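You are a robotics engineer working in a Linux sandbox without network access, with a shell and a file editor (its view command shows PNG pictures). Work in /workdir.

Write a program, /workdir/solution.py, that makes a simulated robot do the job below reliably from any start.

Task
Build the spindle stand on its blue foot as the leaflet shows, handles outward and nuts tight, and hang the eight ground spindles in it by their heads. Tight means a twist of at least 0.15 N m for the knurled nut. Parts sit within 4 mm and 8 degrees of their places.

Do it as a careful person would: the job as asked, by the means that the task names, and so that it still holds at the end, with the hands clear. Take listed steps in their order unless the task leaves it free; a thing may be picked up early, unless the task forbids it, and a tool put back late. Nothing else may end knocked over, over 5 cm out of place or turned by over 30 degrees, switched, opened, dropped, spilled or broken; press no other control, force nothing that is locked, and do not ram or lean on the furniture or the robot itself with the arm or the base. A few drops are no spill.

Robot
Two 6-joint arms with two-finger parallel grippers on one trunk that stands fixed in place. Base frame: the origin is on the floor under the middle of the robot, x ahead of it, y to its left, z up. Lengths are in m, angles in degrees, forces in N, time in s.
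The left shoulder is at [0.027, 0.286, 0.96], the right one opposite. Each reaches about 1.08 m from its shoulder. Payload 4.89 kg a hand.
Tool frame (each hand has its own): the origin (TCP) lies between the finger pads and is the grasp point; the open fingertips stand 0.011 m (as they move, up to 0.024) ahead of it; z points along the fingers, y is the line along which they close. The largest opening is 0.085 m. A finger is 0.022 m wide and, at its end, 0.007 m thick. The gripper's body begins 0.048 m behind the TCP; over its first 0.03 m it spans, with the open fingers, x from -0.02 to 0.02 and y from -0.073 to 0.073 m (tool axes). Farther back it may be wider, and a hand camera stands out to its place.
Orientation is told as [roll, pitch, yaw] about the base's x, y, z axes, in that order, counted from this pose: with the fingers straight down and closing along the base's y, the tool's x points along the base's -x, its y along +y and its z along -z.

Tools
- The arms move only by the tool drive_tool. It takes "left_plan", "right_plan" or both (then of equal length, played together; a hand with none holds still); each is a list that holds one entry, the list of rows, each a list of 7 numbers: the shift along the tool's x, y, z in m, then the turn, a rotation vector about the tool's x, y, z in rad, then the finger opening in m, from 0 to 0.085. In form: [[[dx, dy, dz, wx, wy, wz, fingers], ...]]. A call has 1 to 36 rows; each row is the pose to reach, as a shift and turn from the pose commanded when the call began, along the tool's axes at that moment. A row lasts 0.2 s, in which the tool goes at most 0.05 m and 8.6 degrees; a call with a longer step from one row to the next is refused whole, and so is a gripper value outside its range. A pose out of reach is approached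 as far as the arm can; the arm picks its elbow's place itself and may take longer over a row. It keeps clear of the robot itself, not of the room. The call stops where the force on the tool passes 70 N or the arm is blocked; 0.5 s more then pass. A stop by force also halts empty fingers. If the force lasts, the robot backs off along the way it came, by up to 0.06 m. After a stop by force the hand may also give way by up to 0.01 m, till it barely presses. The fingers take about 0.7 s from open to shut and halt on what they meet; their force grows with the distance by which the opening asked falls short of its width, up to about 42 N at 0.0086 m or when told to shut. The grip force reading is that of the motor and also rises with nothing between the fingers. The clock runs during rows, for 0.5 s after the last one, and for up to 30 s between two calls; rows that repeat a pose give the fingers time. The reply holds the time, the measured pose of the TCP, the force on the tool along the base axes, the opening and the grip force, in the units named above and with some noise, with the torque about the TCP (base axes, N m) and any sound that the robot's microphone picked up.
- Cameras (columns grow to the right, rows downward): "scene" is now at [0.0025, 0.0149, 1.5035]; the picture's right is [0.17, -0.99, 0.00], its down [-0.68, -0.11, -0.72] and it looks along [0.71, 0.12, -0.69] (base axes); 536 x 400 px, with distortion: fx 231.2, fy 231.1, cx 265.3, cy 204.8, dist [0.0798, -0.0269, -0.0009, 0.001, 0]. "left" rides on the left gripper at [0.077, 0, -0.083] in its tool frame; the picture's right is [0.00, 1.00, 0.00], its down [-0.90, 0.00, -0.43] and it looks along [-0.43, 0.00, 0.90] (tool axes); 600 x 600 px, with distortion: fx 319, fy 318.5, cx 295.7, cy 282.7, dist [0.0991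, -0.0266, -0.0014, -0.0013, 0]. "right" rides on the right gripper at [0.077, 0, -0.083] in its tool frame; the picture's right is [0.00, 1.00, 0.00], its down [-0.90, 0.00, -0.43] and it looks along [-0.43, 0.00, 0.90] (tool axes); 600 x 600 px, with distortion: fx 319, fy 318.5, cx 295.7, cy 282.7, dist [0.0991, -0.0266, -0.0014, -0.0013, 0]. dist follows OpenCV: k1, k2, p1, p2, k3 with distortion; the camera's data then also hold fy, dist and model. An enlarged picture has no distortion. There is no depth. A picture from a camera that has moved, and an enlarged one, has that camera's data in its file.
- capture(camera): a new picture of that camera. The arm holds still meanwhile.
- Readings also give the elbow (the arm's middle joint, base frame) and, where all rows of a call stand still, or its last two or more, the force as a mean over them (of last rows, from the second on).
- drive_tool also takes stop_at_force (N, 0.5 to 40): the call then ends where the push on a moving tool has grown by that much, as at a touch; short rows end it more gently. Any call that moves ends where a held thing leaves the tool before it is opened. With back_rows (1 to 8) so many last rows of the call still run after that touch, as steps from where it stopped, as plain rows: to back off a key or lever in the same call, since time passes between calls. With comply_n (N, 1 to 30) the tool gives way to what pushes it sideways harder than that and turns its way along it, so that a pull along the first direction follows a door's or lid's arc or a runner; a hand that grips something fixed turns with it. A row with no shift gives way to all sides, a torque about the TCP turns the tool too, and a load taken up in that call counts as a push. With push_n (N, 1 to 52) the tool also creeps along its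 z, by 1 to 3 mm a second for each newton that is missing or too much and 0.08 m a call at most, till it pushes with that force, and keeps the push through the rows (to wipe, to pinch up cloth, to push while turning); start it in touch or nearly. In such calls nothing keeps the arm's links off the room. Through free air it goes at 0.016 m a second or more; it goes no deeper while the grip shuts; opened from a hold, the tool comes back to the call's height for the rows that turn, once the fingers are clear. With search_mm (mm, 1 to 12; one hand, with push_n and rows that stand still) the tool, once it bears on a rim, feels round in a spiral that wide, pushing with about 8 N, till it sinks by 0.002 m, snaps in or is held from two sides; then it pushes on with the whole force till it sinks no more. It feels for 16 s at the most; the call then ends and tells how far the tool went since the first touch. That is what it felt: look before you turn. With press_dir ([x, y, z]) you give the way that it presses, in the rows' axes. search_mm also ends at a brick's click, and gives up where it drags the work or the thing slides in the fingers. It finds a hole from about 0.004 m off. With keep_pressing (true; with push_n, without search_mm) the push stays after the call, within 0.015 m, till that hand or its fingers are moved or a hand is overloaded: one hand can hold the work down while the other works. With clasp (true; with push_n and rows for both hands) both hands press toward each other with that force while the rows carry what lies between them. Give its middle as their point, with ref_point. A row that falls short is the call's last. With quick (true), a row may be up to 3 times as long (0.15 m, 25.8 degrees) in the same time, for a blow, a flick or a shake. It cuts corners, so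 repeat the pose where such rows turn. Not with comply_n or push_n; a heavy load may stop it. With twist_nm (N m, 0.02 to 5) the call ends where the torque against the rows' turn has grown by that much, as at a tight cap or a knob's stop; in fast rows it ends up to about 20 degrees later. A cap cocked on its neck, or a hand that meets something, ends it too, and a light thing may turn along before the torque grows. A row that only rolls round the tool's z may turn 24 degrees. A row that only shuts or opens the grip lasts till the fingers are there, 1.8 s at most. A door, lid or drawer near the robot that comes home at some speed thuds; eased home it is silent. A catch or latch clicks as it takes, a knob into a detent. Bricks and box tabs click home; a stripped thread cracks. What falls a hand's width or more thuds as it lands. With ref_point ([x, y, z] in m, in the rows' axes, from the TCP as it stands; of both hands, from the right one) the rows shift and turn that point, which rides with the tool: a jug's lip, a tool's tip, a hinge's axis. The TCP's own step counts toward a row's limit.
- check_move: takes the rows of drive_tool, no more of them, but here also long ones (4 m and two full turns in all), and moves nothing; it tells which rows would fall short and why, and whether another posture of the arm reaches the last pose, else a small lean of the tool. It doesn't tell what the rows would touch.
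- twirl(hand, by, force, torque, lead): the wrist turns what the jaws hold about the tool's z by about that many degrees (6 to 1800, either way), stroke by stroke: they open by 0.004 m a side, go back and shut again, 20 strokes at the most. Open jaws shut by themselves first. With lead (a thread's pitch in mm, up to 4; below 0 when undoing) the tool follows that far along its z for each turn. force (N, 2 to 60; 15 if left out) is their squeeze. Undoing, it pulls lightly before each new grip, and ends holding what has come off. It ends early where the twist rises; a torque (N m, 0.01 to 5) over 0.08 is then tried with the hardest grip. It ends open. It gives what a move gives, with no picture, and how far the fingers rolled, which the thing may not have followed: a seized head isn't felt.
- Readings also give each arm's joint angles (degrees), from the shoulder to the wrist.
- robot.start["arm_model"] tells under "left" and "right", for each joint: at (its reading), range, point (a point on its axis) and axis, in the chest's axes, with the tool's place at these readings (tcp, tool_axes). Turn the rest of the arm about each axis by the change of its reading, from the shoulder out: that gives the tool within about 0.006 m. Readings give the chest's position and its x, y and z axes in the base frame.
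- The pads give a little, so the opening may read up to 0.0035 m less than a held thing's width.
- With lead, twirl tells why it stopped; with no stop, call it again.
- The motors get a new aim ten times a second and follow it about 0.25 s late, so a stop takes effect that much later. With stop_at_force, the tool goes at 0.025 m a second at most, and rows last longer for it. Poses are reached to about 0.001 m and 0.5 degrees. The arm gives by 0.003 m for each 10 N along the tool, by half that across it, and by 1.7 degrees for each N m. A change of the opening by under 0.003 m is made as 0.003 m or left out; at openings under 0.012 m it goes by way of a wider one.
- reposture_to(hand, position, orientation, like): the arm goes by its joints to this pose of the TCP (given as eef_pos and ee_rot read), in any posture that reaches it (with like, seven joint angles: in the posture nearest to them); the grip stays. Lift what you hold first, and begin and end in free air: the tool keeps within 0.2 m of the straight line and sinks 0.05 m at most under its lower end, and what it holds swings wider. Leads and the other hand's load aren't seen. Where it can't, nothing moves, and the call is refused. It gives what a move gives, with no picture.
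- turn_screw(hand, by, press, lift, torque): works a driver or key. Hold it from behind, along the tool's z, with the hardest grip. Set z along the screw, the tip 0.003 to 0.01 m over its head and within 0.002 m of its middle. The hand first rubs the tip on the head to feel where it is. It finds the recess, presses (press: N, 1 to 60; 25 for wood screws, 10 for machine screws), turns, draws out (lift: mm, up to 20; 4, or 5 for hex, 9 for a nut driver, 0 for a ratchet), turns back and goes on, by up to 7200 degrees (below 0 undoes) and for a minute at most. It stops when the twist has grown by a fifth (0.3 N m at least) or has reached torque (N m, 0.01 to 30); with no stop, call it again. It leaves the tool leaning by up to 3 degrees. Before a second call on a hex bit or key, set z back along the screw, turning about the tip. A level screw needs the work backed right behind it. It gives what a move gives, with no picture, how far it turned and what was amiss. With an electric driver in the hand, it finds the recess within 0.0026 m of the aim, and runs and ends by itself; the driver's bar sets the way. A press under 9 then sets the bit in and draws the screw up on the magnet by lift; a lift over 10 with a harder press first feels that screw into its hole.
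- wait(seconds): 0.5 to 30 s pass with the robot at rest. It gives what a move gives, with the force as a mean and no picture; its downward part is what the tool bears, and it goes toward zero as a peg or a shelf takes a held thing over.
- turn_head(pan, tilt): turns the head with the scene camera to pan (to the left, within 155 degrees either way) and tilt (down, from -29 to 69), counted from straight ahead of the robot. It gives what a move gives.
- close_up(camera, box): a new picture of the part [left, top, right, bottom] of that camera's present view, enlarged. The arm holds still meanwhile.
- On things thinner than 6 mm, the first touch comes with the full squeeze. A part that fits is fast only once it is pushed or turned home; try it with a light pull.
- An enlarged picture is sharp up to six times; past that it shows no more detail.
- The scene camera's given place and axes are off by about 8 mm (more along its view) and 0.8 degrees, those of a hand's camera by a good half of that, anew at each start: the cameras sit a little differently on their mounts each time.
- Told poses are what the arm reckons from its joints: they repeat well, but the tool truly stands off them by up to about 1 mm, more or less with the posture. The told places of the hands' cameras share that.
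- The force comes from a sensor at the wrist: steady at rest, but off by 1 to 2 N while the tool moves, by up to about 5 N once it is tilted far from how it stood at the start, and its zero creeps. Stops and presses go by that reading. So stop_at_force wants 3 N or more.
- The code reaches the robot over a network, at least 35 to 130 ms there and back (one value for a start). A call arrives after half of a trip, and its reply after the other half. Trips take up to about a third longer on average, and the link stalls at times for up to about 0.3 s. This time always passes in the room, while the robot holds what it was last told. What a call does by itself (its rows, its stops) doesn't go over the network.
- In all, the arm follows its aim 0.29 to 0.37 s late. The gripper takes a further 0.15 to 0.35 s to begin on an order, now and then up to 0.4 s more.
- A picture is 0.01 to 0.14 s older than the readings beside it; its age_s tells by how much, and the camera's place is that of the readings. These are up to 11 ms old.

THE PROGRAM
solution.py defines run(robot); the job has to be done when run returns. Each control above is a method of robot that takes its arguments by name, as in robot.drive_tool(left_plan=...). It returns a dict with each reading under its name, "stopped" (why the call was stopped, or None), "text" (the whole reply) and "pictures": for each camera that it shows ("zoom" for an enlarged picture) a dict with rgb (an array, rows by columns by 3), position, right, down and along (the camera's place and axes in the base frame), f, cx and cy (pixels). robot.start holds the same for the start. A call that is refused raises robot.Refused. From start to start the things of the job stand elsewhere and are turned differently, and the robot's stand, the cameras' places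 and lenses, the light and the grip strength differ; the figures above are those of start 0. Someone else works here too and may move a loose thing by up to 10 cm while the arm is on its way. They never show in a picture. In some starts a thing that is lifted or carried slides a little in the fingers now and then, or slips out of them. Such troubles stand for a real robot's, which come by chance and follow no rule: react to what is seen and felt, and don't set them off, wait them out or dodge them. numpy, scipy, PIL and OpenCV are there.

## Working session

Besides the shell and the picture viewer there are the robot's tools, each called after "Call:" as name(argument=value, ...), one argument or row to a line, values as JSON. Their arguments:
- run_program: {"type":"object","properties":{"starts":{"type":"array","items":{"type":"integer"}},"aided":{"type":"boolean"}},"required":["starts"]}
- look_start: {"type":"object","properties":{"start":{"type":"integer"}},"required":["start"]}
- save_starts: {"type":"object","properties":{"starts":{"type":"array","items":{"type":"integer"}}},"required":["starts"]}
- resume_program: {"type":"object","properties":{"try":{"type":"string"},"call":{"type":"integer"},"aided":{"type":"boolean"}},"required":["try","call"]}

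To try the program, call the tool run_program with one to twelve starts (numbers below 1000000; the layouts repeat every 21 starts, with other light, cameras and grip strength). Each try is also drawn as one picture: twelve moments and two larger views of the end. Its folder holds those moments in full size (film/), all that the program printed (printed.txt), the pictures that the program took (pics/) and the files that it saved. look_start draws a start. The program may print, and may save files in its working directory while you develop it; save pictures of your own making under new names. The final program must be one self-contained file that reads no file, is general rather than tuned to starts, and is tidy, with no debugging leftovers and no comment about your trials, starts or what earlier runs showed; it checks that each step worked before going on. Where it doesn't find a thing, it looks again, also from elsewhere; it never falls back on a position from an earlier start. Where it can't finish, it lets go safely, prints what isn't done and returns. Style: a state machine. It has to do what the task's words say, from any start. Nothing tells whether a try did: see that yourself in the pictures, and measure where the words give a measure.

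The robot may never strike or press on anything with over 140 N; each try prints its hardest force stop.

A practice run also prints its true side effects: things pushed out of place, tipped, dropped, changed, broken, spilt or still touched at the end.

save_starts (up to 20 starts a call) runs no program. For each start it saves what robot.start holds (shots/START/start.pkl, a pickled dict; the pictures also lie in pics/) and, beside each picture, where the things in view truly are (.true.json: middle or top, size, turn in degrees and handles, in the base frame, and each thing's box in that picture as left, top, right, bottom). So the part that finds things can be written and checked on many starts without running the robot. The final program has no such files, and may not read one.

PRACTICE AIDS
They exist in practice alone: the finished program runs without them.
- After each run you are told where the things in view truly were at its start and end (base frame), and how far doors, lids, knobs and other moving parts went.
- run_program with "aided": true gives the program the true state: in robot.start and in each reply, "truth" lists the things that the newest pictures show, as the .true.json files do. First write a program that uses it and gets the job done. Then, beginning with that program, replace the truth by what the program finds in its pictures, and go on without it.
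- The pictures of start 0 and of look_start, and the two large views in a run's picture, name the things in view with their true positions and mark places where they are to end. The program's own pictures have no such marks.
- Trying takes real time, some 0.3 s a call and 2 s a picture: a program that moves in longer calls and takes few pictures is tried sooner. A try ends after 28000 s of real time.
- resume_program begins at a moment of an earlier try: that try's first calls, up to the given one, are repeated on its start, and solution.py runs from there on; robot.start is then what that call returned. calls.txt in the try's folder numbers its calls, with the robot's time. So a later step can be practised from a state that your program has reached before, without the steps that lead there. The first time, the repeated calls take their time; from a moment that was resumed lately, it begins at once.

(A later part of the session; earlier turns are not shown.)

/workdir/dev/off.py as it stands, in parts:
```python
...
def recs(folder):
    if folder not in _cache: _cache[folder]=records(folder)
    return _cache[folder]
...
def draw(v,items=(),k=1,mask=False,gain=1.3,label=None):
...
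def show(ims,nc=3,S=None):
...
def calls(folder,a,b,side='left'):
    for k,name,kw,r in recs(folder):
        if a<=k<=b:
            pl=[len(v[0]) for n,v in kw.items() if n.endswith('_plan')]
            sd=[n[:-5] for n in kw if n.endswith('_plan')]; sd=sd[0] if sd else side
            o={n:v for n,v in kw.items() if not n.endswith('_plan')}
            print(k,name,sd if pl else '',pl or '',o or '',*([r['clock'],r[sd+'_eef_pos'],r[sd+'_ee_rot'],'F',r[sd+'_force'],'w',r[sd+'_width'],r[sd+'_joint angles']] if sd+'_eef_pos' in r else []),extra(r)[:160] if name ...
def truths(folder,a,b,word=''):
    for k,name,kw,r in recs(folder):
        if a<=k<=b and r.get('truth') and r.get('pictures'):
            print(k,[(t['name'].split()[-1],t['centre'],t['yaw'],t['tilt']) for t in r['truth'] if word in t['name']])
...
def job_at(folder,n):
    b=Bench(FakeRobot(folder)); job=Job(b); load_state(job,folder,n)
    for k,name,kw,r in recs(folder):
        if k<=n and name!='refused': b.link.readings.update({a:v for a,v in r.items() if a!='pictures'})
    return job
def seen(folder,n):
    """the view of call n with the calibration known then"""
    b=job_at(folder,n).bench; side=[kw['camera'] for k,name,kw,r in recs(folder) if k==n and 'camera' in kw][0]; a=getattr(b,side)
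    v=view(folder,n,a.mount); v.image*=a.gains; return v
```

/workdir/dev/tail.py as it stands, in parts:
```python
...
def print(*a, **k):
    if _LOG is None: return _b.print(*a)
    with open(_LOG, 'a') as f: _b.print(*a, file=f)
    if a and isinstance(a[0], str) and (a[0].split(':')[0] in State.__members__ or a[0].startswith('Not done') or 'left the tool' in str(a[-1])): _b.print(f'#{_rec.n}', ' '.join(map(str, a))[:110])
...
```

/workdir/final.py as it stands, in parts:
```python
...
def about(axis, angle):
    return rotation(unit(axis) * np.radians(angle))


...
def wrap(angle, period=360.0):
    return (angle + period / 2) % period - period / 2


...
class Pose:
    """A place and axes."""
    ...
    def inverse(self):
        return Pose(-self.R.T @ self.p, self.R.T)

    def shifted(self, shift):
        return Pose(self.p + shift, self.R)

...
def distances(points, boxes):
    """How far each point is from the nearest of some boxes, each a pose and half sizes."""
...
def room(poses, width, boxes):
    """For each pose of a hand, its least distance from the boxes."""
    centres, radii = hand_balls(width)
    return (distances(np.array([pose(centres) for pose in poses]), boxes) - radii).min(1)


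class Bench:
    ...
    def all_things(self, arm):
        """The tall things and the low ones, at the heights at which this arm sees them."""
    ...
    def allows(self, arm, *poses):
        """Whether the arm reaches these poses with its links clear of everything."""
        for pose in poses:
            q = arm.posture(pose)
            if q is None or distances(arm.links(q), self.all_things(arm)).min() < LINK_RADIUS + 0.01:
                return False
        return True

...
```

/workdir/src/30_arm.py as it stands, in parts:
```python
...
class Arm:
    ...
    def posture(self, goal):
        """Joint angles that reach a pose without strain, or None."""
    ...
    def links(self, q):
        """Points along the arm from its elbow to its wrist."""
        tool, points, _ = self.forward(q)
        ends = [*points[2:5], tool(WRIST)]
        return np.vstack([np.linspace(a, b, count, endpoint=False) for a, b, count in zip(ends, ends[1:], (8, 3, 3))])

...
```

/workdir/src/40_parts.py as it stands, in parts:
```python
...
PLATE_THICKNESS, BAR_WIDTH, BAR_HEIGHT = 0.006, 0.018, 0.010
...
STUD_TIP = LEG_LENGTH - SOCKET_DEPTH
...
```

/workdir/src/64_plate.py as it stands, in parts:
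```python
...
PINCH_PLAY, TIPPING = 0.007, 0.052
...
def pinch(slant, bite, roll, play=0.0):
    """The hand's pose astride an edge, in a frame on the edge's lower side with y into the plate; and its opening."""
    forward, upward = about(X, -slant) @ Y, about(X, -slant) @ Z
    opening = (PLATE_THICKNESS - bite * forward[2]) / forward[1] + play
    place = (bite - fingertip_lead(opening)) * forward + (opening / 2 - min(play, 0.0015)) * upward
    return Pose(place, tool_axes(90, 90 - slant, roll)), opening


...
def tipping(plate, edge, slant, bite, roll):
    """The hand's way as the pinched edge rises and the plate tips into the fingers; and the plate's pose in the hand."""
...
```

Call:
run_program(
  starts=[112,113,114,115,116,117,118,119,120,121,122,123],
  aided=true,
)

```text
start 112: the program ran to its end; ended at 1555 s after 1005 calls; force stops 0; side effects: none; picture: runs/035_start112/film.png
truly, at the start (base frame, m): stand foot middle [0.878, 0.189, 0.757], turned -93.0 degrees; hole plate middle [0.9, 0.506, 0.775], turned -95.0 degrees; lifting handle middle [0.738, 0.618, 0.754], turned 49.0 degrees; lifting handle middle [0.727, 0.38, 0.754], turned -16.0 degrees; stand leg middle [0.759, -0.032, 0.83], turned -83.0 degrees; stand leg middle [0.766, -0.091, 0.83], turned -83.0 degrees; stand leg middle [0.773, -0.151, 0.83], turned -83.0 degrees; stand leg middle [0.78, -0.21, 0.83], turned -83.0 degrees; ground spindle middle [0.875, 0.004, 0.772], turned -83.0 degrees; ground spindle middle [0.879, -0.027, 0.772], turned -83.0 degrees; ground spindle middle [0.883, -0.059, 0.772], turned -83.0 degrees; ground spindle middle [0.887, -0.091, 0.772], turned -83.0 degrees; ground spindle middle [0.89, -0.123, 0.772], turned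 -83.0 degrees; ground spindle middle [0.894, -0.155, 0.772], turned -83.0 degrees; ground spindle middle [0.898, -0.186, 0.772], turned -83.0 degrees; ground spindle middle [0.902, -0.218, 0.772], turned -83.0 degrees
truly, at the end (base frame, m): stand foot middle [0.744, 0.176, 0.757], turned -90.0 degrees; hole plate middle [0.744, 0.175, 0.877], turned -90.0 degrees; lifting handle middle [0.743, 0.064, 0.884], turned -89.0 degrees; lifting handle middle [0.743, 0.287, 0.884], turned 91.0 degrees; stand leg middle [0.794, 0.081, 0.824], turned -1.0 degrees; stand leg middle [0.693, 0.27, 0.824], turned 0.0 degrees; stand leg middle [0.694, 0.08, 0.824], turned -90.0 degrees; ground spindle middle [0.876, 0.005, 0.772], turned -83.0 degrees; ground spindle middle [0.88, -0.027, 0.772], turned -83.0 degrees; ground spindle middle [0.884, -0.059, 0.772], turned -83.0 degrees; ground spindle middle [0.887, -0.09, 0.772], turned -83.0 degrees; ground spindle middle [0.891, -0.122, 0.772], turned -83.0 degrees; ground spindle middle [0.895, -0.154, 0.772], turned -83.0 degrees; ground spindle middle [0.898, -0.186, 0.772], turned -83.0 degrees; ground spindle middle [0.902, -0.218, 0.772], turned -83.0 degrees; knurled nut middle [0.793, 0.271, 0.902], turned -59.0 degrees
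#100 FETCH_LEG: the leg is no longer where it was
#314 SET_NUT: injected drop
#381 SET_NUT: injected drop
#484 SET_NUT: injected drop
#531 SET_NUT: injected drop
#585 FIND_NUT: the nut could not be made out
#704 SET_NUT: injected drop
#762 SET_NUT: injected drop
#804 TURN_NUT: there is no way to take hold of the nut
#845 TURN_NUT: there is no way to take hold of the nut
#885 TURN_NUT: there is no way to take hold of the nut
#925 TURN_NUT: there is no way to take hold of the nut
#965 TURN_NUT: there is no way to take hold of the nut
RESULT [0, 1, 2, 3] True [-1, 1] [0, 1, 2] []

start 113: the program ran to its end; ended at 1638 s after 1009 calls; force stops 0; side effects: none; picture: runs/035_start113/film.png
truly, at the start (base frame, m): stand foot middle [0.832, 0.227, 0.757], turned -160.0 degrees; hole plate middle [0.9, 0.572, 0.775], turned -86.0 degrees; lifting handle middle [0.716, 0.672, 0.754], turned 88.0 degrees; lifting handle middle [0.75, 0.491, 0.754], turned -86.0 degrees; stand leg middle [0.765, 0.01, 0.83], turned -90.0 degrees; stand leg middle [0.765, -0.05, 0.83], turned -90.0 degrees; stand leg middle [0.765, -0.11, 0.83], turned -90.0 degrees; stand leg middle [0.765, -0.17, 0.83], turned -90.0 degrees; ground spindle middle [0.885, 0.032, 0.772], turned -90.0 degrees; ground spindle middle [0.885, 0.0, 0.772], turned -90.0 degrees; ground spindle middle [0.885, -0.032, 0.772], turned -90.0 degrees; ground spindle middle [0.885, -0.064, 0.772], turned -90.0 degrees; ground spindle middle [0.885, -0.096, 0.772], turned -90.0 degrees; ground spindle middle [0.885, -0.128, 0.772], turned -90.0 degrees; ground spindle middle [0.885, -0.16, 0.772], turned -90.0 degrees; ground spindle middle [0.885, -0.192, 0.772], turned -90.0 degrees
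truly, at the end (base frame, m): stand foot middle [0.742, 0.238, 0.757], turned -90.0 degrees; hole plate middle [0.742, 0.237, 0.877], turned -91.0 degrees; lifting handle middle [0.742, 0.126, 0.885], turned -89.0 degrees; lifting handle middle [0.743, 0.349, 0.885], turned 88.0 degrees; stand leg middle [0.793, 0.332, 0.824], turned -1.0 degrees; stand leg middle [0.791, 0.142, 0.824], turned -1.0 degrees; stand leg middle [0.692, 0.333, 0.824], turned 0.0 degrees; stand leg middle [0.691, 0.143, 0.824], turned -90.0 degrees; ground spindle middle [0.885, 0.033, 0.772], turned -90.0 degrees; ground spindle middle [0.885, 0.001, 0.772], turned -90.0 degrees; ground spindle middle [0.885, -0.031, 0.772], turned -90.0 degrees; ground spindle middle [0.885, -0.063, 0.772], turned -90.0 degrees; ground spindle middle [0.885, -0.095, 0.772], turned -90.0 degrees; ground spindle middle [0.885, -0.127, 0.772], turned -90.0 degrees; ground spindle middle [0.885, -0.159, 0.772], turned -90.0 degrees; ground spindle middle [0.885, -0.191, 0.772], turned -90.0 degrees
#218 SEAT_PLATE: injected drop
#380 SET_NUT: injected drop
#458 FETCH_NUT: the nut is no longer where it was
#528 SET_NUT: injected drop
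#624 SET_NUT: injected drop
#722 SET_NUT: injected drop
#838 SET_NUT: injected drop
#900 SET_NUT: injected drop
#1009 FIND_NUT: the nut could not be made out
RESULT [0, 1, 2, 3] True [-1, 1] [0, 1, 2] []

start 114: the program ran to its end; ended at 1337 s after 803 calls; force stops 0; side effects: none; picture: runs/035_start114/film.png
truly, at the start (base frame, m): stand foot middle [0.744, 0.143, 0.757], turned 6.0 degrees; hole plate middle [0.85, 0.442, 0.775], turned -86.0 degrees; lifting handle middle [0.699, 0.466, 0.754], turned 76.0 degrees; lifting handle middle [0.7, 0.361, 0.754], turned -86.0 degrees; stand leg middle [0.727, -0.079, 0.83], turned -82.0 degrees; stand leg middle [0.735, -0.138, 0.83], turned -82.0 degrees; stand leg middle [0.744, -0.197, 0.83], turned -82.0 degrees; stand leg middle [0.752, -0.257, 0.83], turned -82.0 degrees; ground spindle middle [0.843, -0.04, 0.772], turned -82.0 degrees; ground spindle middle [0.847, -0.071, 0.772], turned -82.0 degrees; ground spindle middle [0.852, -0.103, 0.772], turned -82.0 degrees; ground spindle middle [0.856, -0.135, 0.772], turned -82.0 degrees; ground spindle middle [0.861, -0.166, 0.772], turned -82.0 degrees; ground spindle middle [0.865, -0.198, 0.772], turned -82.0 degrees; ground spindle middle [0.87, -0.23, 0.772], turned -82.0 degrees; ground spindle middle [0.874, -0.261, 0.772], turned -82.0 degrees
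truly, at the end (base frame, m): stand foot middle [0.74, 0.139, 0.757], turned 90.0 degrees; hole plate middle [0.739, 0.138, 0.877], turned -90.0 degrees; lifting handle middle [0.739, 0.028, 0.884], turned -90.0 degrees; lifting handle middle [0.739, 0.249, 0.884], turned 90.0 degrees; stand leg middle [0.789, 0.233, 0.824], turned -1.0 degrees; stand leg middle [0.79, 0.044, 0.824], turned -2.0 degrees; stand leg middle [0.689, 0.233, 0.824], turned 0.0 degrees; stand leg middle [0.69, 0.044, 0.824], turned -91.0 degrees; ground spindle middle [0.843, -0.04, 0.772], turned -82.0 degrees; ground spindle middle [0.847, -0.071, 0.772], turned -82.0 degrees; ground spindle middle [0.852, -0.103, 0.772], turned -82.0 degrees; ground spindle middle [0.856, -0.135, 0.772], turned -82.0 degrees; ground spindle middle [0.861, -0.166, 0.772], turned -82.0 degrees; ground spindle middle [0.865, -0.198, 0.772], turned -82.0 degrees; ground spindle middle [0.87, -0.23, 0.772], turned -82.0 degrees; ground spindle middle [0.874, -0.261, 0.772], turned -82.0 degrees
#311 SET_NUT: injected drop
#355 SET_NUT: injected drop
#497 SET_NUT: injected drop
#567 SET_NUT: injected drop
#656 SET_NUT: injected drop
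#706 SET_NUT: injected drop
RESULT [0, 1, 2, 3] True [-1, 1] [0, 1, 2, 3] []

start 115: the program ran to its end; ended at 1580 s after 1012 calls; force stops 0; side effects: rack nut on the floor; picture: runs/035_start115/film.png
truly, at the start (base frame, m): stand foot middle [0.755, 0.131, 0.757], turned -87.0 degrees; hole plate middle [0.824, 0.461, 0.775], turned -88.0 degrees; lifting handle middle [0.614, 0.505, 0.754], turned 143.0 degrees; lifting handle middle [0.671, 0.351, 0.754], turned -82.0 degrees; stand leg middle [0.663, -0.093, 0.83], turned -93.0 degrees; stand leg middle [0.659, -0.153, 0.83], turned -93.0 degrees; stand leg middle [0.656, -0.213, 0.83], turned -93.0 degrees; stand leg middle [0.653, -0.273, 0.83], turned -93.0 degrees; ground spindle middle [0.784, -0.077, 0.772], turned -93.0 degrees; ground spindle middle [0.782, -0.109, 0.772], turned -93.0 degrees; ground spindle middle [0.78, -0.141, 0.772], turned -93.0 degrees; ground spindle middle [0.779, -0.173, 0.772], turned -93.0 degrees; ground spindle middle [0.777, -0.205, 0.772], turned -93.0 degrees; ground spindle middle [0.775, -0.237, 0.772], turned -93.0 degrees; ground spindle middle [0.774, -0.269, 0.772], turned -93.0 degrees; ground spindle middle [0.772, -0.301, 0.772], turned -93.0 degrees
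truly, at the end (base frame, m): stand foot middle [0.656, 0.137, 0.757], turned -90.0 degrees; hole plate middle [0.656, 0.138, 0.877], turned -89.0 degrees; lifting handle middle [0.657, 0.026, 0.883], turned -89.0 degrees; lifting handle middle [0.655, 0.249, 0.885], turned 90.0 degrees; stand leg middle [0.705, 0.233, 0.824], turned -1.0 degrees; stand leg middle [0.605, 0.233, 0.824], turned 0.0 degrees; stand leg middle [0.606, 0.042, 0.824], turned -90.0 degrees; ground spindle middle [0.782, -0.078, 0.772], turned -93.0 degrees; ground spindle middle [0.78, -0.109, 0.772], turned -93.0 degrees; ground spindle middle [0.778, -0.141, 0.772], turned -93.0 degrees; ground spindle middle [0.777, -0.173, 0.772], turned -93.0 degrees; ground spindle middle [0.775, -0.205, 0.772], turned -93.0 degrees; ground spindle middle [0.774, -0.237, 0.772], turned -93.0 degrees; ground spindle middle [0.772, -0.269, 0.772], turned -93.0 degrees; ground spindle middle [0.771, -0.301, 0.772], turned -93.0 degrees; knurled nut middle [0.706, 0.043, 0.902], turned 158.0 degrees
#205 SEAT_PLATE: injected drop
#354 SET_NUT: injected drop
#425 SET_NUT: injected drop
#459 FIND_NUT: the nut could not be made out
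#546 SET_NUT: injected drop
#594 FIND_NUT: the nut could not be made out
#641 SET_NUT: injected drop
#795 SET_NUT: injected drop
#837 TURN_NUT: there is no way to take hold of the nut
#877 TURN_NUT: there is no way to take hold of the nut
#931 FIND_NUT: the nut could not be made out
#972 TURN_NUT: there is no way to take hold of the nut
RESULT [0, 1, 2, 3] True [-1, 1] [0, 1] []

start 116: the program ran to its end; ended at 1628 s after 1017 calls; force stops 0; side effects: none; picture: runs/035_start116/film.png
truly, at the start (base frame, m): stand foot middle [0.83, 0.255, 0.757], turned -22.0 degrees; hole plate middle [0.891, 0.575, 0.775], turned -93.0 degrees; lifting handle middle [0.728, 0.707, 0.754], turned 10.0 degrees; lifting handle middle [0.736, 0.557, 0.754], turned -33.0 degrees; stand leg middle [0.765, 0.06, 0.83], turned -90.0 degrees; stand leg middle [0.765, 0.0, 0.83], turned -90.0 degrees; stand leg middle [0.765, -0.06, 0.83], turned -90.0 degrees; stand leg middle [0.765, -0.12, 0.83], turned -90.0 degrees; ground spindle middle [0.885, 0.082, 0.772], turned -90.0 degrees; ground spindle middle [0.885, 0.05, 0.772], turned -90.0 degrees; ground spindle middle [0.885, 0.018, 0.772], turned -90.0 degrees; ground spindle middle [0.885, -0.014, 0.772], turned -90.0 degrees; ground spindle middle [0.885, -0.046, 0.772], turned -90.0 degrees; ground spindle middle [0.885, -0.078, 0.772], turned -90.0 degrees; ground spindle middle [0.885, -0.11, 0.772], turned -90.0 degrees; ground spindle middle [0.885, -0.142, 0.772], turned -90.0 degrees
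truly, at the end (base frame, m): stand foot middle [0.741, 0.275, 0.757], turned -90.0 degrees; hole plate middle [0.74, 0.275, 0.877], turned -90.0 degrees; lifting handle middle [0.741, 0.164, 0.883], turned -89.0 degrees; lifting handle middle [0.739, 0.386, 0.885], turned 91.0 degrees; stand leg middle [0.79, 0.37, 0.824], turned -1.0 degrees; stand leg middle [0.791, 0.18, 0.824], turned -1.0 degrees; stand leg middle [0.69, 0.369, 0.824], turned 0.0 degrees; stand leg middle [0.691, 0.179, 0.824], turned -90.0 degrees; ground spindle middle [0.882, 0.082, 0.772], turned -90.0 degrees; ground spindle middle [0.882, 0.05, 0.772], turned -90.0 degrees; ground spindle middle [0.883, 0.018, 0.772], turned -90.0 degrees; ground spindle middle [0.883, -0.014, 0.772], turned -90.0 degrees; ground spindle middle [0.883, -0.046, 0.772], turned -90.0 degrees; ground spindle middle [0.883, -0.078, 0.772], turned -90.0 degrees; ground spindle middle [0.883, -0.11, 0.772], turned -90.0 degrees; ground spindle middle [0.883, -0.142, 0.772], turned -90.0 degrees
#84 SEAT_LEG: the left arm was stopped: stopped in row 15 (left hand): the held thing left the tool; the commanded
#368 FETCH_NUT: the nut is no longer where it was
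#409 SET_NUT: injected drop
#440 FIND_NUT: the nut could not be made out
#489 FIND_NUT: the nut could not be made out
#537 SET_NUT: injected drop
#649 SET_NUT: injected drop
#690 TURN_NUT: the nut has left the hand
#743 FIND_NUT: the nut could not be made out
#813 SET_NUT: injected drop
#928 TURN_NUT: there is no way to take hold of the nut
#968 TURN_NUT: there is no way to take hold of the nut
#1017 FIND_NUT: the nut could not be made out
RESULT [0, 1, 2, 3] True [-1, 1] [0, 1] []

start 117: the program ran to its end; ended at 1599 s after 942 calls; force stops 0; side effects: none; picture: runs/035_start117/film.png
truly, at the start (base frame, m): stand foot middle [0.711, 0.136, 0.757], turned 14.0 degrees; hole plate middle [0.804, 0.453, 0.775], turned -86.0 degrees; lifting handle middle [0.594, 0.546, 0.754], turned 14.0 degrees; lifting handle middle [0.658, 0.401, 0.754], turned 136.0 degrees; stand leg middle [0.651, -0.092, 0.83], turned -80.0 degrees; stand leg middle [0.661, -0.151, 0.83], turned -80.0 degrees; stand leg middle [0.671, -0.21, 0.83], turned -80.0 degrees; stand leg middle [0.681, -0.269, 0.83], turned -80.0 degrees; ground spindle middle [0.766, -0.05, 0.772], turned -80.0 degrees; ground spindle middle [0.771, -0.081, 0.772], turned -80.0 degrees; ground spindle middle [0.777, -0.113, 0.772], turned -80.0 degrees; ground spindle middle [0.782, -0.145, 0.772], turned -80.0 degrees; ground spindle middle [0.787, -0.176, 0.772], turned -80.0 degrees; ground spindle middle [0.793, -0.208, 0.772], turned -80.0 degrees; ground spindle middle [0.798, -0.239, 0.772], turned -80.0 degrees; ground spindle middle [0.803, -0.271, 0.772], turned -80.0 degrees
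truly, at the end (base frame, m): stand foot middle [0.654, 0.134, 0.757], turned 85.0 degrees; hole plate middle [0.654, 0.134, 0.877], turned -95.0 degrees; lifting handle middle [0.663, 0.245, 0.884], turned 86.0 degrees; lifting handle middle [0.644, 0.023, 0.884], turned -95.0 degrees; stand leg middle [0.711, 0.225, 0.824], turned -5.0 degrees; stand leg middle [0.696, 0.035, 0.824], turned -6.0 degrees; stand leg middle [0.612, 0.233, 0.824], turned -5.0 degrees; stand leg middle [0.596, 0.043, 0.824], turned -95.0 degrees; ground spindle middle [0.767, -0.05, 0.772], turned -80.0 degrees; ground spindle middle [0.772, -0.082, 0.772], turned -80.0 degrees; ground spindle middle [0.777, -0.113, 0.772], turned -80.0 degrees; ground spindle middle [0.782, -0.145, 0.772], turned -80.0 degrees; ground spindle middle [0.788, -0.176, 0.772], turned -80.0 degrees; ground spindle middle [0.793, -0.208, 0.772], turned -80.0 degrees; ground spindle middle [0.798, -0.239, 0.772], turned -80.0 degrees; ground spindle middle [0.804, -0.271, 0.772], turned -80.0 degrees
#198 SEAT_PLATE: injected drop
#330 SET_NUT: injected drop
#377 SET_NUT: injected drop
#452 FETCH_NUT: the nut is no longer where it was
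#509 SET_NUT: injected drop
#554 SET_NUT: injected drop
#602 INSPECT: a part is not in its place
#657 TURN_NUT: the fingers could not take hold
#709 TURN_NUT: the fingers could not take hold
#857 SET_NUT: injected drop
#914 SET_NUT: injected drop
RESULT [0, 1, 2, 3] True [-1, 1] [0, 1, 2, 3] []

start 118: the program ran to its end; ended at 1689 s after 1004 calls; force stops 0; side effects: rack nut is still touched; picture: runs/035_start118/film.png
truly, at the start (base frame, m): stand foot middle [0.838, 0.186, 0.757], turned -176.0 degrees; hole plate middle [0.926, 0.584, 0.775], turned -92.0 degrees; lifting handle middle [0.694, 0.574, 0.754], turned 166.0 degrees; lifting handle middle [0.807, 0.477, 0.754], turned 10.0 degrees; stand leg middle [0.765, 0.01, 0.83], turned -90.0 degrees; stand leg middle [0.765, -0.05, 0.83], turned -90.0 degrees; stand leg middle [0.765, -0.11, 0.83], turned -90.0 degrees; stand leg middle [0.765, -0.17, 0.83], turned -90.0 degrees; ground spindle middle [0.885, 0.032, 0.772], turned -90.0 degrees; ground spindle middle [0.885, 0.0, 0.772], turned -90.0 degrees; ground spindle middle [0.885, -0.032, 0.772], turned -90.0 degrees; ground spindle middle [0.885, -0.064, 0.772], turned -90.0 degrees; ground spindle middle [0.885, -0.096, 0.772], turned -90.0 degrees; ground spindle middle [0.885, -0.128, 0.772], turned -90.0 degrees; ground spindle middle [0.885, -0.16, 0.772], turned -90.0 degrees; ground spindle middle [0.885, -0.192, 0.772], turned -90.0 degrees
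truly, at the end (base frame, m): stand foot middle [0.744, 0.261, 0.757], turned -88.0 degrees; hole plate middle [0.745, 0.261, 0.877], turned -88.0 degrees; lifting handle middle [0.749, 0.15, 0.885], turned -88.0 degrees; lifting handle middle [0.741, 0.372, 0.884], turned 92.0 degrees; stand leg middle [0.691, 0.355, 0.824], turned 2.0 degrees; stand leg middle [0.697, 0.165, 0.824], turned -88.0 degrees; ground spindle middle [0.885, 0.032, 0.772], turned -90.0 degrees; ground spindle middle [0.885, 0.0, 0.772], turned -90.0 degrees; ground spindle middle [0.885, -0.032, 0.772], turned -90.0 degrees; ground spindle middle [0.885, -0.064, 0.772], turned -90.0 degrees; ground spindle middle [0.885, -0.096, 0.772], turned -90.0 degrees; ground spindle middle [0.885, -0.128, 0.772], turned -90.0 degrees; ground spindle middle [0.885, -0.16, 0.772], turned -90.0 degrees; ground spindle middle [0.885, -0.192, 0.772], turned -90.0 degrees; knurled nut middle [0.687, -0.02, 0.788], turned 70.0 degrees; knurled nut middle [0.791, 0.358, 0.902], turned 83.0 degrees
#353 SET_NUT: injected drop
#440 SET_NUT: injected drop
#491 FIND_NUT: the nut could not be made out
#628 SET_NUT: injected drop
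#697 SET_NUT: injected drop
#819 SET_NUT: injected drop
#912 SET_NUT: injected drop
RESULT [0, 1, 2, 3] True [-1, 1] [0, 1] []

start 119: the program ran to its end; ended at 546 s after 346 calls; force stops 0; side effects: none; picture: runs/035_start119/film.png
truly, at the start (base frame, m): stand foot middle [0.743, 0.229, 0.757], turned -84.0 degrees; hole plate middle [0.9, 0.576, 0.775], turned -85.0 degrees; lifting handle middle [0.723, 0.653, 0.754], turned 51.0 degrees; lifting handle middle [0.811, 0.493, 0.754], turned 172.0 degrees; stand leg middle [0.708, 0.023, 0.83], turned -96.0 degrees; stand leg middle [0.702, -0.037, 0.83], turned -96.0 degrees; stand leg middle [0.696, -0.097, 0.83], turned -96.0 degrees; stand leg middle [0.69, -0.156, 0.83], turned -96.0 degrees; ground spindle middle [0.829, 0.032, 0.772], turned -96.0 degrees; ground spindle middle [0.826, 0.001, 0.772], turned -96.0 degrees; ground spindle middle [0.823, -0.031, 0.772], turned -96.0 degrees; ground spindle middle [0.82, -0.063, 0.772], turned -96.0 degrees; ground spindle middle [0.816, -0.095, 0.772], turned -96.0 degrees; ground spindle middle [0.813, -0.127, 0.772], turned -96.0 degrees; ground spindle middle [0.81, -0.159, 0.772], turned -96.0 degrees; ground spindle middle [0.807, -0.19, 0.772], turned -96.0 degrees
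truly, at the end (base frame, m): stand foot middle [0.7, 0.248, 0.757], turned -82.0 degrees; hole plate middle [0.902, 0.577, 0.775], turned -85.0 degrees; lifting handle middle [0.725, 0.653, 0.754], turned 51.0 degrees; lifting handle middle [0.815, 0.493, 0.754], turned 175.0 degrees; stand leg middle [0.736, 0.349, 0.824], turned 8.0 degrees; stand leg middle [0.763, 0.161, 0.824], turned 8.0 degrees; stand leg middle [0.637, 0.335, 0.824], turned 8.0 degrees; stand leg middle [0.664, 0.147, 0.824], turned -82.0 degrees; ground spindle middle [0.828, 0.033, 0.772], turned -96.0 degrees; ground spindle middle [0.825, 0.001, 0.772], turned -96.0 degrees; ground spindle middle [0.822, -0.031, 0.772], turned -96.0 degrees; ground spindle middle [0.819, -0.063, 0.772], turned -96.0 degrees; ground spindle middle [0.816, -0.095, 0.772], turned -96.0 degrees; ground spindle middle [0.812, -0.126, 0.772], turned -96.0 degrees; ground spindle middle [0.809, -0.158, 0.772], turned -96.0 degrees; ground spindle middle [0.806, -0.19, 0.772], turned -96.0 degrees
#213 FETCH_PLATE: the fingers could not take hold
#239 FETCH_PLATE: the fingers could not take hold
#265 FETCH_PLATE: the fingers could not take hold
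#291 FETCH_PLATE: the fingers could not take hold
#317 FETCH_PLATE: the fingers could not take hold
#343 FETCH_PLATE: the fingers could not take hold
#343 Not done: 1 x plate, 2 x handle, 4 x nut
RESULT [0, 1, 2, 3] False [] [] []

start 120: the program ran to its end; ended at 1625 s after 1009 calls; force stops 0; side effects: none; picture: runs/035_start120/film.png
truly, at the start (base frame, m): stand foot middle [0.715, 0.264, 0.757], turned 109.0 degrees; hole plate middle [0.886, 0.594, 0.775], turned -86.0 degrees; lifting handle middle [0.735, 0.697, 0.754], turned -59.0 degrees; lifting handle middle [0.719, 0.509, 0.754], turned 169.0 degrees; stand leg middle [0.726, 0.047, 0.83], turned -92.0 degrees; stand leg middle [0.724, -0.013, 0.83], turned -92.0 degrees; stand leg middle [0.722, -0.073, 0.83], turned -92.0 degrees; stand leg middle [0.72, -0.133, 0.83], turned -92.0 degrees; ground spindle middle [0.847, 0.065, 0.772], turned -92.0 degrees; ground spindle middle [0.845, 0.033, 0.772], turned -92.0 degrees; ground spindle middle [0.844, 0.001, 0.772], turned -92.0 degrees; ground spindle middle [0.843, -0.031, 0.772], turned -92.0 degrees; ground spindle middle [0.842, -0.063, 0.772], turned -92.0 degrees; ground spindle middle [0.841, -0.095, 0.772], turned -92.0 degrees; ground spindle middle [0.84, -0.127, 0.772], turned -92.0 degrees; ground spindle middle [0.839, -0.159, 0.772], turned -92.0 degrees
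truly, at the end (base frame, m): stand foot middle [0.717, 0.266, 0.757], turned 98.0 degrees; hole plate middle [0.718, 0.267, 0.877], turned -82.0 degrees; lifting handle middle [0.732, 0.156, 0.884], turned -82.0 degrees; lifting handle middle [0.702, 0.375, 0.884], turned 98.0 degrees; stand leg middle [0.754, 0.367, 0.824], turned 7.0 degrees; stand leg middle [0.78, 0.179, 0.824], turned 6.0 degrees; stand leg middle [0.655, 0.354, 0.824], turned 6.0 degrees; stand leg middle [0.68, 0.165, 0.824], turned -82.0 degrees; ground spindle middle [0.846, 0.063, 0.772], turned -91.0 degrees; ground spindle middle [0.845, 0.031, 0.772], turned -91.0 degrees; ground spindle middle [0.844, 0.0, 0.772], turned -91.0 degrees; ground spindle middle [0.844, -0.032, 0.772], turned -91.0 degrees; ground spindle middle [0.843, -0.064, 0.772], turned -91.0 degrees; ground spindle middle [0.842, -0.096, 0.772], turned -91.0 degrees; ground spindle middle [0.841, -0.128, 0.772], turned -91.0 degrees; ground spindle middle [0.841, -0.16, 0.772], turned -91.0 degrees
#320 SET_NUT: injected drop
#384 SET_NUT: injected drop
#429 FIND_NUT: the nut could not be made out
#539 SET_NUT: injected drop
#586 SET_NUT: injected drop
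#692 SET_NUT: injected drop
#737 FIND_NUT: the nut could not be made out
#784 SET_NUT: injected drop
#918 SET_NUT: injected drop
#994 SET_NUT: injected drop
RESULT [0, 1, 2, 3] True [-1, 1] [0, 1, 2] []

start 121: the program ran to its end; ended at 1246 s after 834 calls; force stops 0; side effects: none; picture: runs/035_start121/film.png
truly, at the start (base frame, m): stand foot middle [0.816, 0.163, 0.757], turned -87.0 degrees; hole plate middle [0.905, 0.515, 0.775], turned -79.0 degrees; lifting handle middle [0.751, 0.615, 0.754], turned 132.0 degrees; lifting handle middle [0.814, 0.407, 0.754], turned -154.0 degrees; stand leg middle [0.788, -0.038, 0.83], turned -96.0 degrees; stand leg middle [0.783, -0.098, 0.83], turned -96.0 degrees; stand leg middle [0.777, -0.158, 0.83], turned -96.0 degrees; stand leg middle [0.771, -0.217, 0.83], turned -96.0 degrees; ground spindle middle [0.91, -0.028, 0.772], turned -96.0 degrees; ground spindle middle [0.907, -0.06, 0.772], turned -96.0 degrees; ground spindle middle [0.904, -0.092, 0.772], turned -96.0 degrees; ground spindle middle [0.901, -0.124, 0.772], turned -96.0 degrees; ground spindle middle [0.897, -0.156, 0.772], turned -96.0 degrees; ground spindle middle [0.894, -0.188, 0.772], turned -96.0 degrees; ground spindle middle [0.891, -0.219, 0.772], turned -96.0 degrees; ground spindle middle [0.888, -0.251, 0.772], turned -96.0 degrees
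truly, at the end (base frame, m): stand foot middle [0.743, 0.18, 0.757], turned -90.0 degrees; hole plate middle [0.742, 0.18, 0.877], turned -90.0 degrees; lifting handle middle [0.743, 0.069, 0.885], turned -90.0 degrees; lifting handle middle [0.743, 0.291, 0.884], turned 90.0 degrees; stand leg middle [0.793, 0.276, 0.824], turned 0.0 degrees; stand leg middle [0.793, 0.085, 0.824], turned 0.0 degrees; stand leg middle [0.693, 0.276, 0.824], turned 0.0 degrees; stand leg middle [0.693, 0.086, 0.824], turned -90.0 degrees; ground spindle middle [0.91, -0.028, 0.772], turned -96.0 degrees; ground spindle middle [0.907, -0.06, 0.772], turned -96.0 degrees; ground spindle middle [0.904, -0.092, 0.772], turned -96.0 degrees; ground spindle middle [0.9, -0.124, 0.772], turned -96.0 degrees; ground spindle middle [0.897, -0.156, 0.772], turned -96.0 degrees; ground spindle middle [0.894, -0.188, 0.772], turned -96.0 degrees; ground spindle middle [0.891, -0.219, 0.772], turned -96.0 degrees; ground spindle middle [0.888, -0.251, 0.772], turned -96.0 degrees
#205 SEAT_PLATE: injected drop
#312 FETCH_HANDLE: the handle is no longer where it was
#380 SET_NUT: injected drop
#477 FIND_NUT: the nut could not be made out
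#590 SET_NUT: injected drop
#673 TURN_NUT: there is no way to take hold of the nut
#751 TURN_NUT: there is no way to take hold of the nut
#829 TURN_NUT: there is no way to take hold of the nut
#829 Not done: 4 x nut
RESULT [0, 1, 2, 3] True [-1, 1] [] []

start 122: the program ran to its end; ended at 1310 s after 769 calls; force stops 0; side effects: none; picture: runs/035_start122/film.png
truly, at the start (base frame, m): stand foot middle [0.69, 0.083, 0.757], turned 167.0 degrees; hole plate middle [0.803, 0.461, 0.775], turned -98.0 degrees; lifting handle middle [0.674, 0.535, 0.754], turned 171.0 degrees; lifting handle middle [0.654, 0.344, 0.754], turned 166.0 degrees; stand leg middle [0.676, -0.099, 0.83], turned -88.0 degrees; stand leg middle [0.678, -0.159, 0.83], turned -88.0 degrees; stand leg middle [0.681, -0.219, 0.83], turned -88.0 degrees; stand leg middle [0.683, -0.279, 0.83], turned -88.0 degrees; ground spindle middle [0.795, -0.072, 0.772], turned -88.0 degrees; ground spindle middle [0.796, -0.104, 0.772], turned -88.0 degrees; ground spindle middle [0.797, -0.136, 0.772], turned -88.0 degrees; ground spindle middle [0.799, -0.168, 0.772], turned -88.0 degrees; ground spindle middle [0.8, -0.2, 0.772], turned -88.0 degrees; ground spindle middle [0.801, -0.232, 0.772], turned -88.0 degrees; ground spindle middle [0.803, -0.264, 0.772], turned -88.0 degrees; ground spindle middle [0.804, -0.296, 0.772], turned -88.0 degrees
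truly, at the end (base frame, m): stand foot middle [0.674, 0.12, 0.757], turned 90.0 degrees; hole plate middle [0.674, 0.12, 0.877], turned -90.0 degrees; lifting handle middle [0.675, 0.009, 0.885], turned -90.0 degrees; lifting handle middle [0.674, 0.231, 0.884], turned 90.0 degrees; stand leg middle [0.724, 0.025, 0.824], turned 0.0 degrees; stand leg middle [0.625, 0.216, 0.824], turned 0.0 degrees; stand leg middle [0.624, 0.025, 0.824], turned -90.0 degrees; ground spindle middle [0.795, -0.072, 0.772], turned -88.0 degrees; ground spindle middle [0.796, -0.104, 0.772], turned -88.0 degrees; ground spindle middle [0.797, -0.136, 0.772], turned -88.0 degrees; ground spindle middle [0.799, -0.168, 0.772], turned -88.0 degrees; ground spindle middle [0.8, -0.2, 0.772], turned -88.0 degrees; ground spindle middle [0.801, -0.232, 0.772], turned -88.0 degrees; ground spindle middle [0.803, -0.264, 0.772], turned -88.0 degrees; ground spindle middle [0.804, -0.296, 0.772], turned -88.0 degrees; knurled nut middle [0.676, 0.055, 0.888], turned 143.0 degrees
#233 FETCH_HANDLE: the handle is no longer where it was
#368 SET_NUT: injected drop
#415 SET_NUT: injected drop
#528 SET_NUT: injected drop
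#596 SET_NUT: injected drop
#660 TURN_NUT: the right arm fell short of its goal
#695 TURN_NUT: the right arm fell short of its goal
#730 TURN_NUT: the right arm fell short of its goal
#765 TURN_NUT: the right arm fell short of its goal
#765 Not done: 3 x nut
RESULT [0, 1, 2, 3] True [-1, 1] [0] []

start 123: the program ran to its end; ended at 1625 s after 1027 calls; force stops 0; side effects: none; picture: runs/035_start123/film.png
truly, at the start (base frame, m): stand foot middle [0.848, 0.126, 0.757], turned 87.0 degrees; hole plate middle [0.884, 0.431, 0.775], turned -86.0 degrees; lifting handle middle [0.76, 0.561, 0.754], turned 3.0 degrees; lifting handle middle [0.764, 0.416, 0.754], turned 129.0 degrees; stand leg middle [0.761, -0.078, 0.83], turned -87.0 degrees; stand leg middle [0.764, -0.138, 0.83], turned -87.0 degrees; stand leg middle [0.767, -0.198, 0.83], turned -87.0 degrees; stand leg middle [0.77, -0.258, 0.83], turned -87.0 degrees; ground spindle middle [0.88, -0.05, 0.772], turned -87.0 degrees; ground spindle middle [0.882, -0.082, 0.772], turned -87.0 degrees; ground spindle middle [0.883, -0.114, 0.772], turned -87.0 degrees; ground spindle middle [0.885, -0.146, 0.772], turned -87.0 degrees; ground spindle middle [0.886, -0.178, 0.772], turned -87.0 degrees; ground spindle middle [0.888, -0.21, 0.772], turned -87.0 degrees; ground spindle middle [0.889, -0.242, 0.772], turned -87.0 degrees; ground spindle middle [0.89, -0.274, 0.772], turned -87.0 degrees
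truly, at the end (base frame, m): stand foot middle [0.742, 0.134, 0.757], turned 91.0 degrees; hole plate middle [0.743, 0.135, 0.877], turned -89.0 degrees; lifting handle middle [0.741, 0.246, 0.884], turned 91.0 degrees; lifting handle middle [0.744, 0.025, 0.884], turned -89.0 degrees; stand leg middle [0.79, 0.23, 0.824], turned 1.0 degrees; stand leg middle [0.793, 0.04, 0.824], turned 1.0 degrees; stand leg middle [0.69, 0.228, 0.824], turned 1.0 degrees; stand leg middle [0.693, 0.039, 0.824], turned -89.0 degrees; ground spindle middle [0.88, -0.05, 0.772], turned -87.0 degrees; ground spindle middle [0.882, -0.082, 0.772], turned -87.0 degrees; ground spindle middle [0.883, -0.114, 0.772], turned -87.0 degrees; ground spindle middle [0.885, -0.146, 0.772], turned -87.0 degrees; ground spindle middle [0.886, -0.178, 0.772], turned -87.0 degrees; ground spindle middle [0.888, -0.21, 0.772], turned -87.0 degrees; ground spindle middle [0.889, -0.242, 0.772], turned -87.0 degrees; ground spindle middle [0.891, -0.274, 0.772], turned -87.0 degrees
#200 FETCH_PLATE: injected drop
#330 SET_NUT: injected drop
#424 SET_NUT: injected drop
#522 FIND_NUT: the nut could not be made out
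#594 SET_NUT: injected drop
#642 SET_NUT: injected drop
#810 TURN_NUT: the fingers could not take hold
#881 SET_NUT: injected drop
#930 SET_NUT: injected drop
#979 FIND_NUT: the nut could not be made out
RESULT [0, 1, 2, 3] True [-1, 1] [0, 1] []
```

```bash
cd /workdir; grep -E "pinch|met|plate close|fit plate|calibrated|^==.*PLATE" runs/035_start119/log.txt | cut -c1-150 | head -24; cat > /tmp/a.py <<'E'
exec(open('dev/off.py').read())
f='035_start119'
calls(f,208,214); truths(f,205,212,'plate')
k=max(k for k,name,kw,r in recs(f) if k<=213 and name=='capture')
show([draw(seen(f,k),label=k)],1,600)
E
python3 /tmp/a.py | cut -c1-260
```

```text
#29 calibrated left 6 [-1.2137 -4.2751  9.8019] [-0.2473  0.5278 -0.1677] [0.7405 0.2296 0.7723] -84.1128 0.0004
#66 calibrated right 6 [3.1103 1.3783 2.5218] [ 0.242   0.0695 -0.0865] [0.6993 0.2474 0.7731] -81.812 0.0003
== #198 FETCH_PLATE t=296 real=326 cpu=23
#207   fit plate_shape [0.8969 0.577  0.7766] 95.2804 0.3573 0.7708
#207 pinch [-0.03   0.064 -0.006] 45 0.018 90 [ 0.6997  0.0653 -0.7115]
#210 plate close [-0.1541 -0.0882  0.2061] 0.9597
#211 met [-2.7947  0.1282  4.6767] 0.0336 [-1.3 -1.3  0.3]
== #224 FETCH_PLATE t=341 real=358 cpu=25
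#233   fit plate_shape [0.8982 0.5774 0.7766] -84.6603 0.401 0.767
#233 pinch [ 0.03  -0.064 -0.006] 45 0.018 -90 [ 0.6991  0.0659 -0.712 ]
#236 plate close [ 0.1101 -0.1829  0.0536] 0.9787
#237 met [-1.9106 -0.2032  5.0866] 0.0336 [-2.3 -0.6  0.8]
== #250 FETCH_PLATE t=383 real=394 cpu=27
#259   fit plate_shape [0.8985 0.5774 0.7765] -84.6486 0.3793 0.75
#259 pinch [ 0.05  -0.064 -0.006] 45 0.018 90 [ 0.6994  0.0652 -0.7118]
#262 plate close [ 0.0629 -0.4312  0.2394] 0.964
#263 met [-4.0377  0.1227  5.0196] 0.0336 [-1.6 -1.   0.6]
== #276 FETCH_PLATE t=426 real=431 cpu=30
#285   fit plate_shape [0.8988 0.5775 0.7764] 95.3727 0.2823 0.7955
#285 pinch [-0.03   0.064 -0.006] 55 0.018 90 [ 0.567   0.0538 -0.8219]
#288 plate close [-0.092  -0.103   0.0338] 0.9789
#289 met [-1.6801 -0.7324  4.3377] 0.0437 [-0.9 -0.8  0.1]
== #302 FETCH_PLATE t=470 real=468 cpu=32
#311   fit plate_shape [0.8991 0.5775 0.7765] 95.4345 0.2928 0.7576
208 check_move left [26]  every row is in reach
209 drive_tool left [26]  313.7 [0.8111, 0.5389, 0.8182] [44.8, -0.1, -84.6] F [-2.0, -0.7, -1.8] w 0.0336 [-23.2, 45.4, 0.0, 104.0, 192.8, 77.5, -102.7] 
210 capture   {'camera': 'left'} 
211 drive_tool left [2] {'stop_at_force': 7} 316.6 [0.8406, 0.5421, 0.7897] [44.6, 0.3, -85.1] F [-1.3, -1.3, 0.3] w 0.0336 [-22.3, 50.8, 0.0, 97.8, 192.0, 78.1, -102.8] stopped in row 2 (left hand): the force on the tool changed by as much as was asked; the c
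212 check_move left [7]  every row is in reach
213 drive_tool left [7]  318.8 [0.8094, 0.5389, 0.8176] [44.7, -0.2, -84.5] F [-2.2, -0.2, -2.3] w 0.0336 [-23.2, 45.3, 0.0, 104.3, 192.9, 77.5, -102.7] 
214 drive_tool left [9] {'stop_at_force': 20} 326.7 [0.8096, 0.5383, 0.9973] [44.7, -0.2, -84.5] F [-1.9, -0.6, -2.2] w 0.0336 [-23.2, 26.6, 0.0, 101.0, 170.9, 77.5, -102.7] 
207 [('plate', [0.9, 0.576, 0.775], -85.0, 0)]
210 [('plate', [0.9, 0.576, 0.775], -85.0, 0)]
```

View /workdir/pics/m.png

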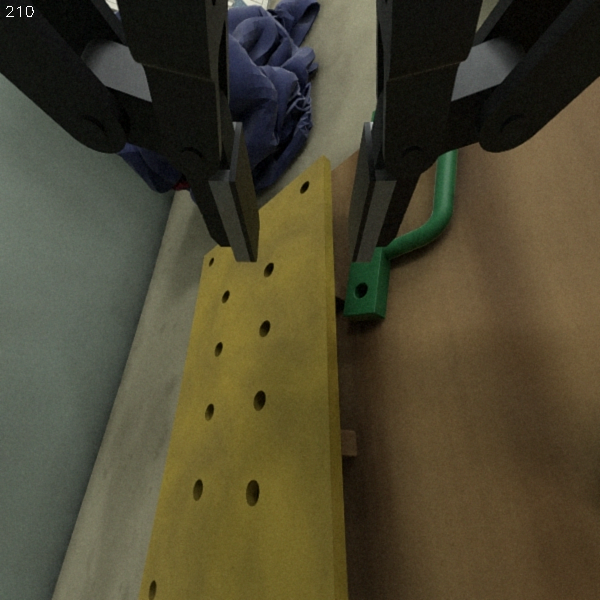

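```bash
cd /workdir; cat > /tmp/a.py <<'E'
exec(open('dev/off.py').read())
for f,n,p,yaw in (('035_start119',207,[0.8969,0.577,0.7766],95.28),):
    b=job_at(f,n).bench; arm=b.left; plate=Pose(p,about(Z,yaw)); b.rails=Pose(plate.p,about(Z,wrap(plate.yaw+90,180)-90)); things=b.all_things(arm)
    print(b.stand.p,b.stand.yaw,b.rack.p)
    for aside in (0,0.03,-0.03,0.05,-0.05):
      for roll in (90,-90):
        edge=Pose(about(Z,180)@[aside,-0.064,-0.006],about(Z,180)); hold,op=pinch(45,0.018,roll,PINCH_PLAY); g=plate@edge@hold
        way=[g.shifted(-k*g.R[:,2]) for k in (0,0.02,0.05)]; t,held=tipping(plate,edge,45,0.018,roll)
        out=[]
        for turn in (0,180):
            over=b.stand@Pose((STUD_TIP+PLATE_THICKNESS+0.008)*Z,about(Z,turn)); hands=[(over@held.inverse()).shifted(-d*Z) for d in (0,0.04)]
            qs=[arm.posture(h) for h in hands]
            out.append([None if q is None else (round(distances(arm.links(q),things).min(),3),np.degrees(q).round().tolist()) for q in qs[1:]])
        print(aside,roll,room([*way,t[-1]],op,things).min().round(4),[b.allows(arm,x) for x in (g,way[-1],t[-1])],out)
E
python3 /tmp/a.py; grep -H "pinch" runs/030_*/log.txt runs/035_*/log.txt | cut -c1-110 | awk '!s[$1]++' | head -40
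```

```text
[0.698  0.2493 0.7723] -81.91036551048063 [ 0.6967 -0.0657  0.7483]
0 90 0.0036 [True, True, True] [[None], [None]]
0 -90 0.0036 [True, True, True] [[None], [None]]
0.03 90 0.0036 [True, True, True] [[None], [(np.float64(0.074), [17.0, 61.0, 116.0, 267.0, 115.0, -90.0])]]
0.03 -90 0.0036 [True, True, True] [[None], [(np.float64(0.074), [17.0, 61.0, 116.0, 267.0, 115.0, 90.0])]]
-0.03 90 0.0036 [True, True, True] [[None], [None]]
-0.03 -90 0.0036 [True, True, True] [[None], [None]]
0.05 90 0.0036 [True, True, True] [[None], [(np.float64(0.067), [20.0, 61.0, 114.0, 265.0, 118.0, -90.0])]]
0.05 -90 0.0036 [True, True, True] [[None], [(np.float64(0.067), [20.0, 61.0, 114.0, 265.0, 118.0, 90.0])]]
-0.05 90 0.0036 [True, True, True] [[None], [None]]
-0.05 -90 0.0036 [True, True, True] [[None], [None]]
runs/030_start100/log.txt:#195 pinch [ 0.     0.064 -0.006] 45 0.018 90 [ 0.6929  0.1356 -0.7082]
runs/030_start101/log.txt:#182 pinch [ 0.     0.064 -0.006] 45 0.018 90 [ 0.6962 -0.1052 -0.7101]
runs/030_start102/log.txt:#196 pinch [ 0.    -0.064 -0.006] 45 0.018 90 [ 0.7025  0.0548 -0.7096]
runs/030_start103/log.txt:#189 pinch [ 0.    -0.064 -0.006] 45 0.018 90 [ 0.7046  0.0473 -0.708 ]
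runs/030_start104/log.txt:#186 pinch [ 0.     0.064 -0.006] 45 0.018 90 [ 0.7008  0.0775 -0.7091]
runs/030_start105/log.txt:#190 pinch [ 0.     0.064 -0.006] 45 0.018 90 [ 0.7011  0.0785 -0.7087]
runs/030_start106/log.txt:#204 pinch [-0.03  -0.064 -0.006] 45 0.018 90 [ 0.7018  0.0474 -0.7108]
runs/030_start106/log.txt:#272 pinch [ 0.03   0.064 -0.006] 55 0.018 90 [ 0.5668  0.0507 -0.8223]
runs/030_start106/log.txt:#310 pinch [-0.068 -0.064 -0.006] 45 0.018 90 [ 0.7004  0.0605 -0.7112]
runs/030_start107/log.txt:#171 pinch [ 0.     0.064 -0.006] 45 0.018 90 [ 0.7065 -0.0044 -0.7077]
runs/030_start108/log.txt:#207 pinch [ 0.     0.064 -0.006] 45 0.018 90 [ 0.7043 -0.0239 -0.7095]
runs/030_start109/log.txt:#202 pinch [ 0.     0.064 -0.006] 45 0.018 90 [ 0.7046  0.0137 -0.7095]
runs/030_start110/log.txt:#198 pinch [ 0.    -0.064 -0.006] 45 0.018 90 [ 0.7033 -0.0551 -0.7088]
runs/030_start111/log.txt:#213 pinch [ 0.    -0.064 -0.006] 45 0.018 90 [ 0.7062  0.0232 -0.7077]
runs/035_start112/log.txt:#209 pinch [ 0.    -0.064 -0.006] 45 0.018 90 [ 0.7023 -0.0547 -0.7098]
runs/035_start113/log.txt:#201 pinch [ 0.    -0.064 -0.006] 45 0.018 90 [ 0.7039  0.0466 -0.7088]
runs/035_start113/log.txt:#239 pinch [-0.108  0.    -0.006] 40 0.018 90 [-0.0783 -0.6199 -0.7808]
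runs/035_start114/log.txt:#176 pinch [ 0.    -0.064 -0.006] 45 0.018 90 [ 0.7049  0.0451 -0.7079]
runs/035_start115/log.txt:#188 pinch [ 0.    -0.064 -0.006] 45 0.018 90 [ 0.7055  0.0289 -0.7082]
runs/035_start115/log.txt:#250 pinch [ 0.    -0.064 -0.006] 45 0.018 90 [ 0.7053  0.0293 -0.7083]
runs/035_start116/log.txt:#269 pinch [-0.03   0.064 -0.006] 45 0.018 90 [ 0.705  -0.0284 -0.7087]
runs/035_start117/log.txt:#181 pinch [ 0.03  -0.064 -0.006] 45 0.018 90 [ 0.705   0.0591 -0.7068]
runs/035_start117/log.txt:#219 pinch [ 0.108 -0.    -0.006] 25 0.013 90 [-0.0383 -0.7898 -0.6121]
runs/035_start118/log.txt:#195 pinch [ 0.     0.064 -0.006] 45 0.018 90 [ 0.7031 -0.0268 -0.7106]
runs/035_start119/log.txt:#207 pinch [-0.03   0.064 -0.006] 45 0.018 90 [ 0.6997  0.0653 -0.7115]
runs/035_start119/log.txt:#233 pinch [ 0.03  -0.064 -0.006] 45 0.018 -90 [ 0.6991  0.0659 -0.712 ]
runs/035_start119/log.txt:#259 pinch [ 0.05  -0.064 -0.006] 45 0.018 90 [ 0.6994  0.0652 -0.7118]
runs/035_start119/log.txt:#285 pinch [-0.03   0.064 -0.006] 55 0.018 90 [ 0.567   0.0538 -0.8219]
runs/035_start119/log.txt:#311 pinch [-0.05   0.064 -0.006] 45 0.018 -90 [ 0.7003  0.0666 -0.7107]
runs/035_start119/log.txt:#337 pinch [-0.03   0.064 -0.006] 55 0.018 -90 [ 0.5664  0.0545 -0.8223]
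runs/035_start120/log.txt:#187 pinch [ 0.     0.064 -0.006] 45 0.018 90 [ 0.7027  0.0446 -0.7101]
runs/035_start121/log.txt:#188 pinch [ 0.    -0.064 -0.006] 45 0.018 90 [ 0.693   0.1322 -0.7087]
runs/035_start121/log.txt:#250 pinch [ 0.     0.064 -0.006] 45 0.018 90 [ 0.6933  0.1344 -0.708 ]
runs/035_start122/log.txt:#193 pinch [ 0.     0.064 -0.006] 45 0.018 90 [ 0.6974 -0.1008 -0.7096]
runs/035_start123/log.txt:#191 pinch [ 0.    -0.064 -0.006] 45 0.018 90 [ 0.7026  0.0522 -0.7097]
runs/035_start123/log.txt:#221 pinch [-0.068 -0.064 -0.006] 45 0.018 90 [ 0.7037  0.0384 -0.7095]
```

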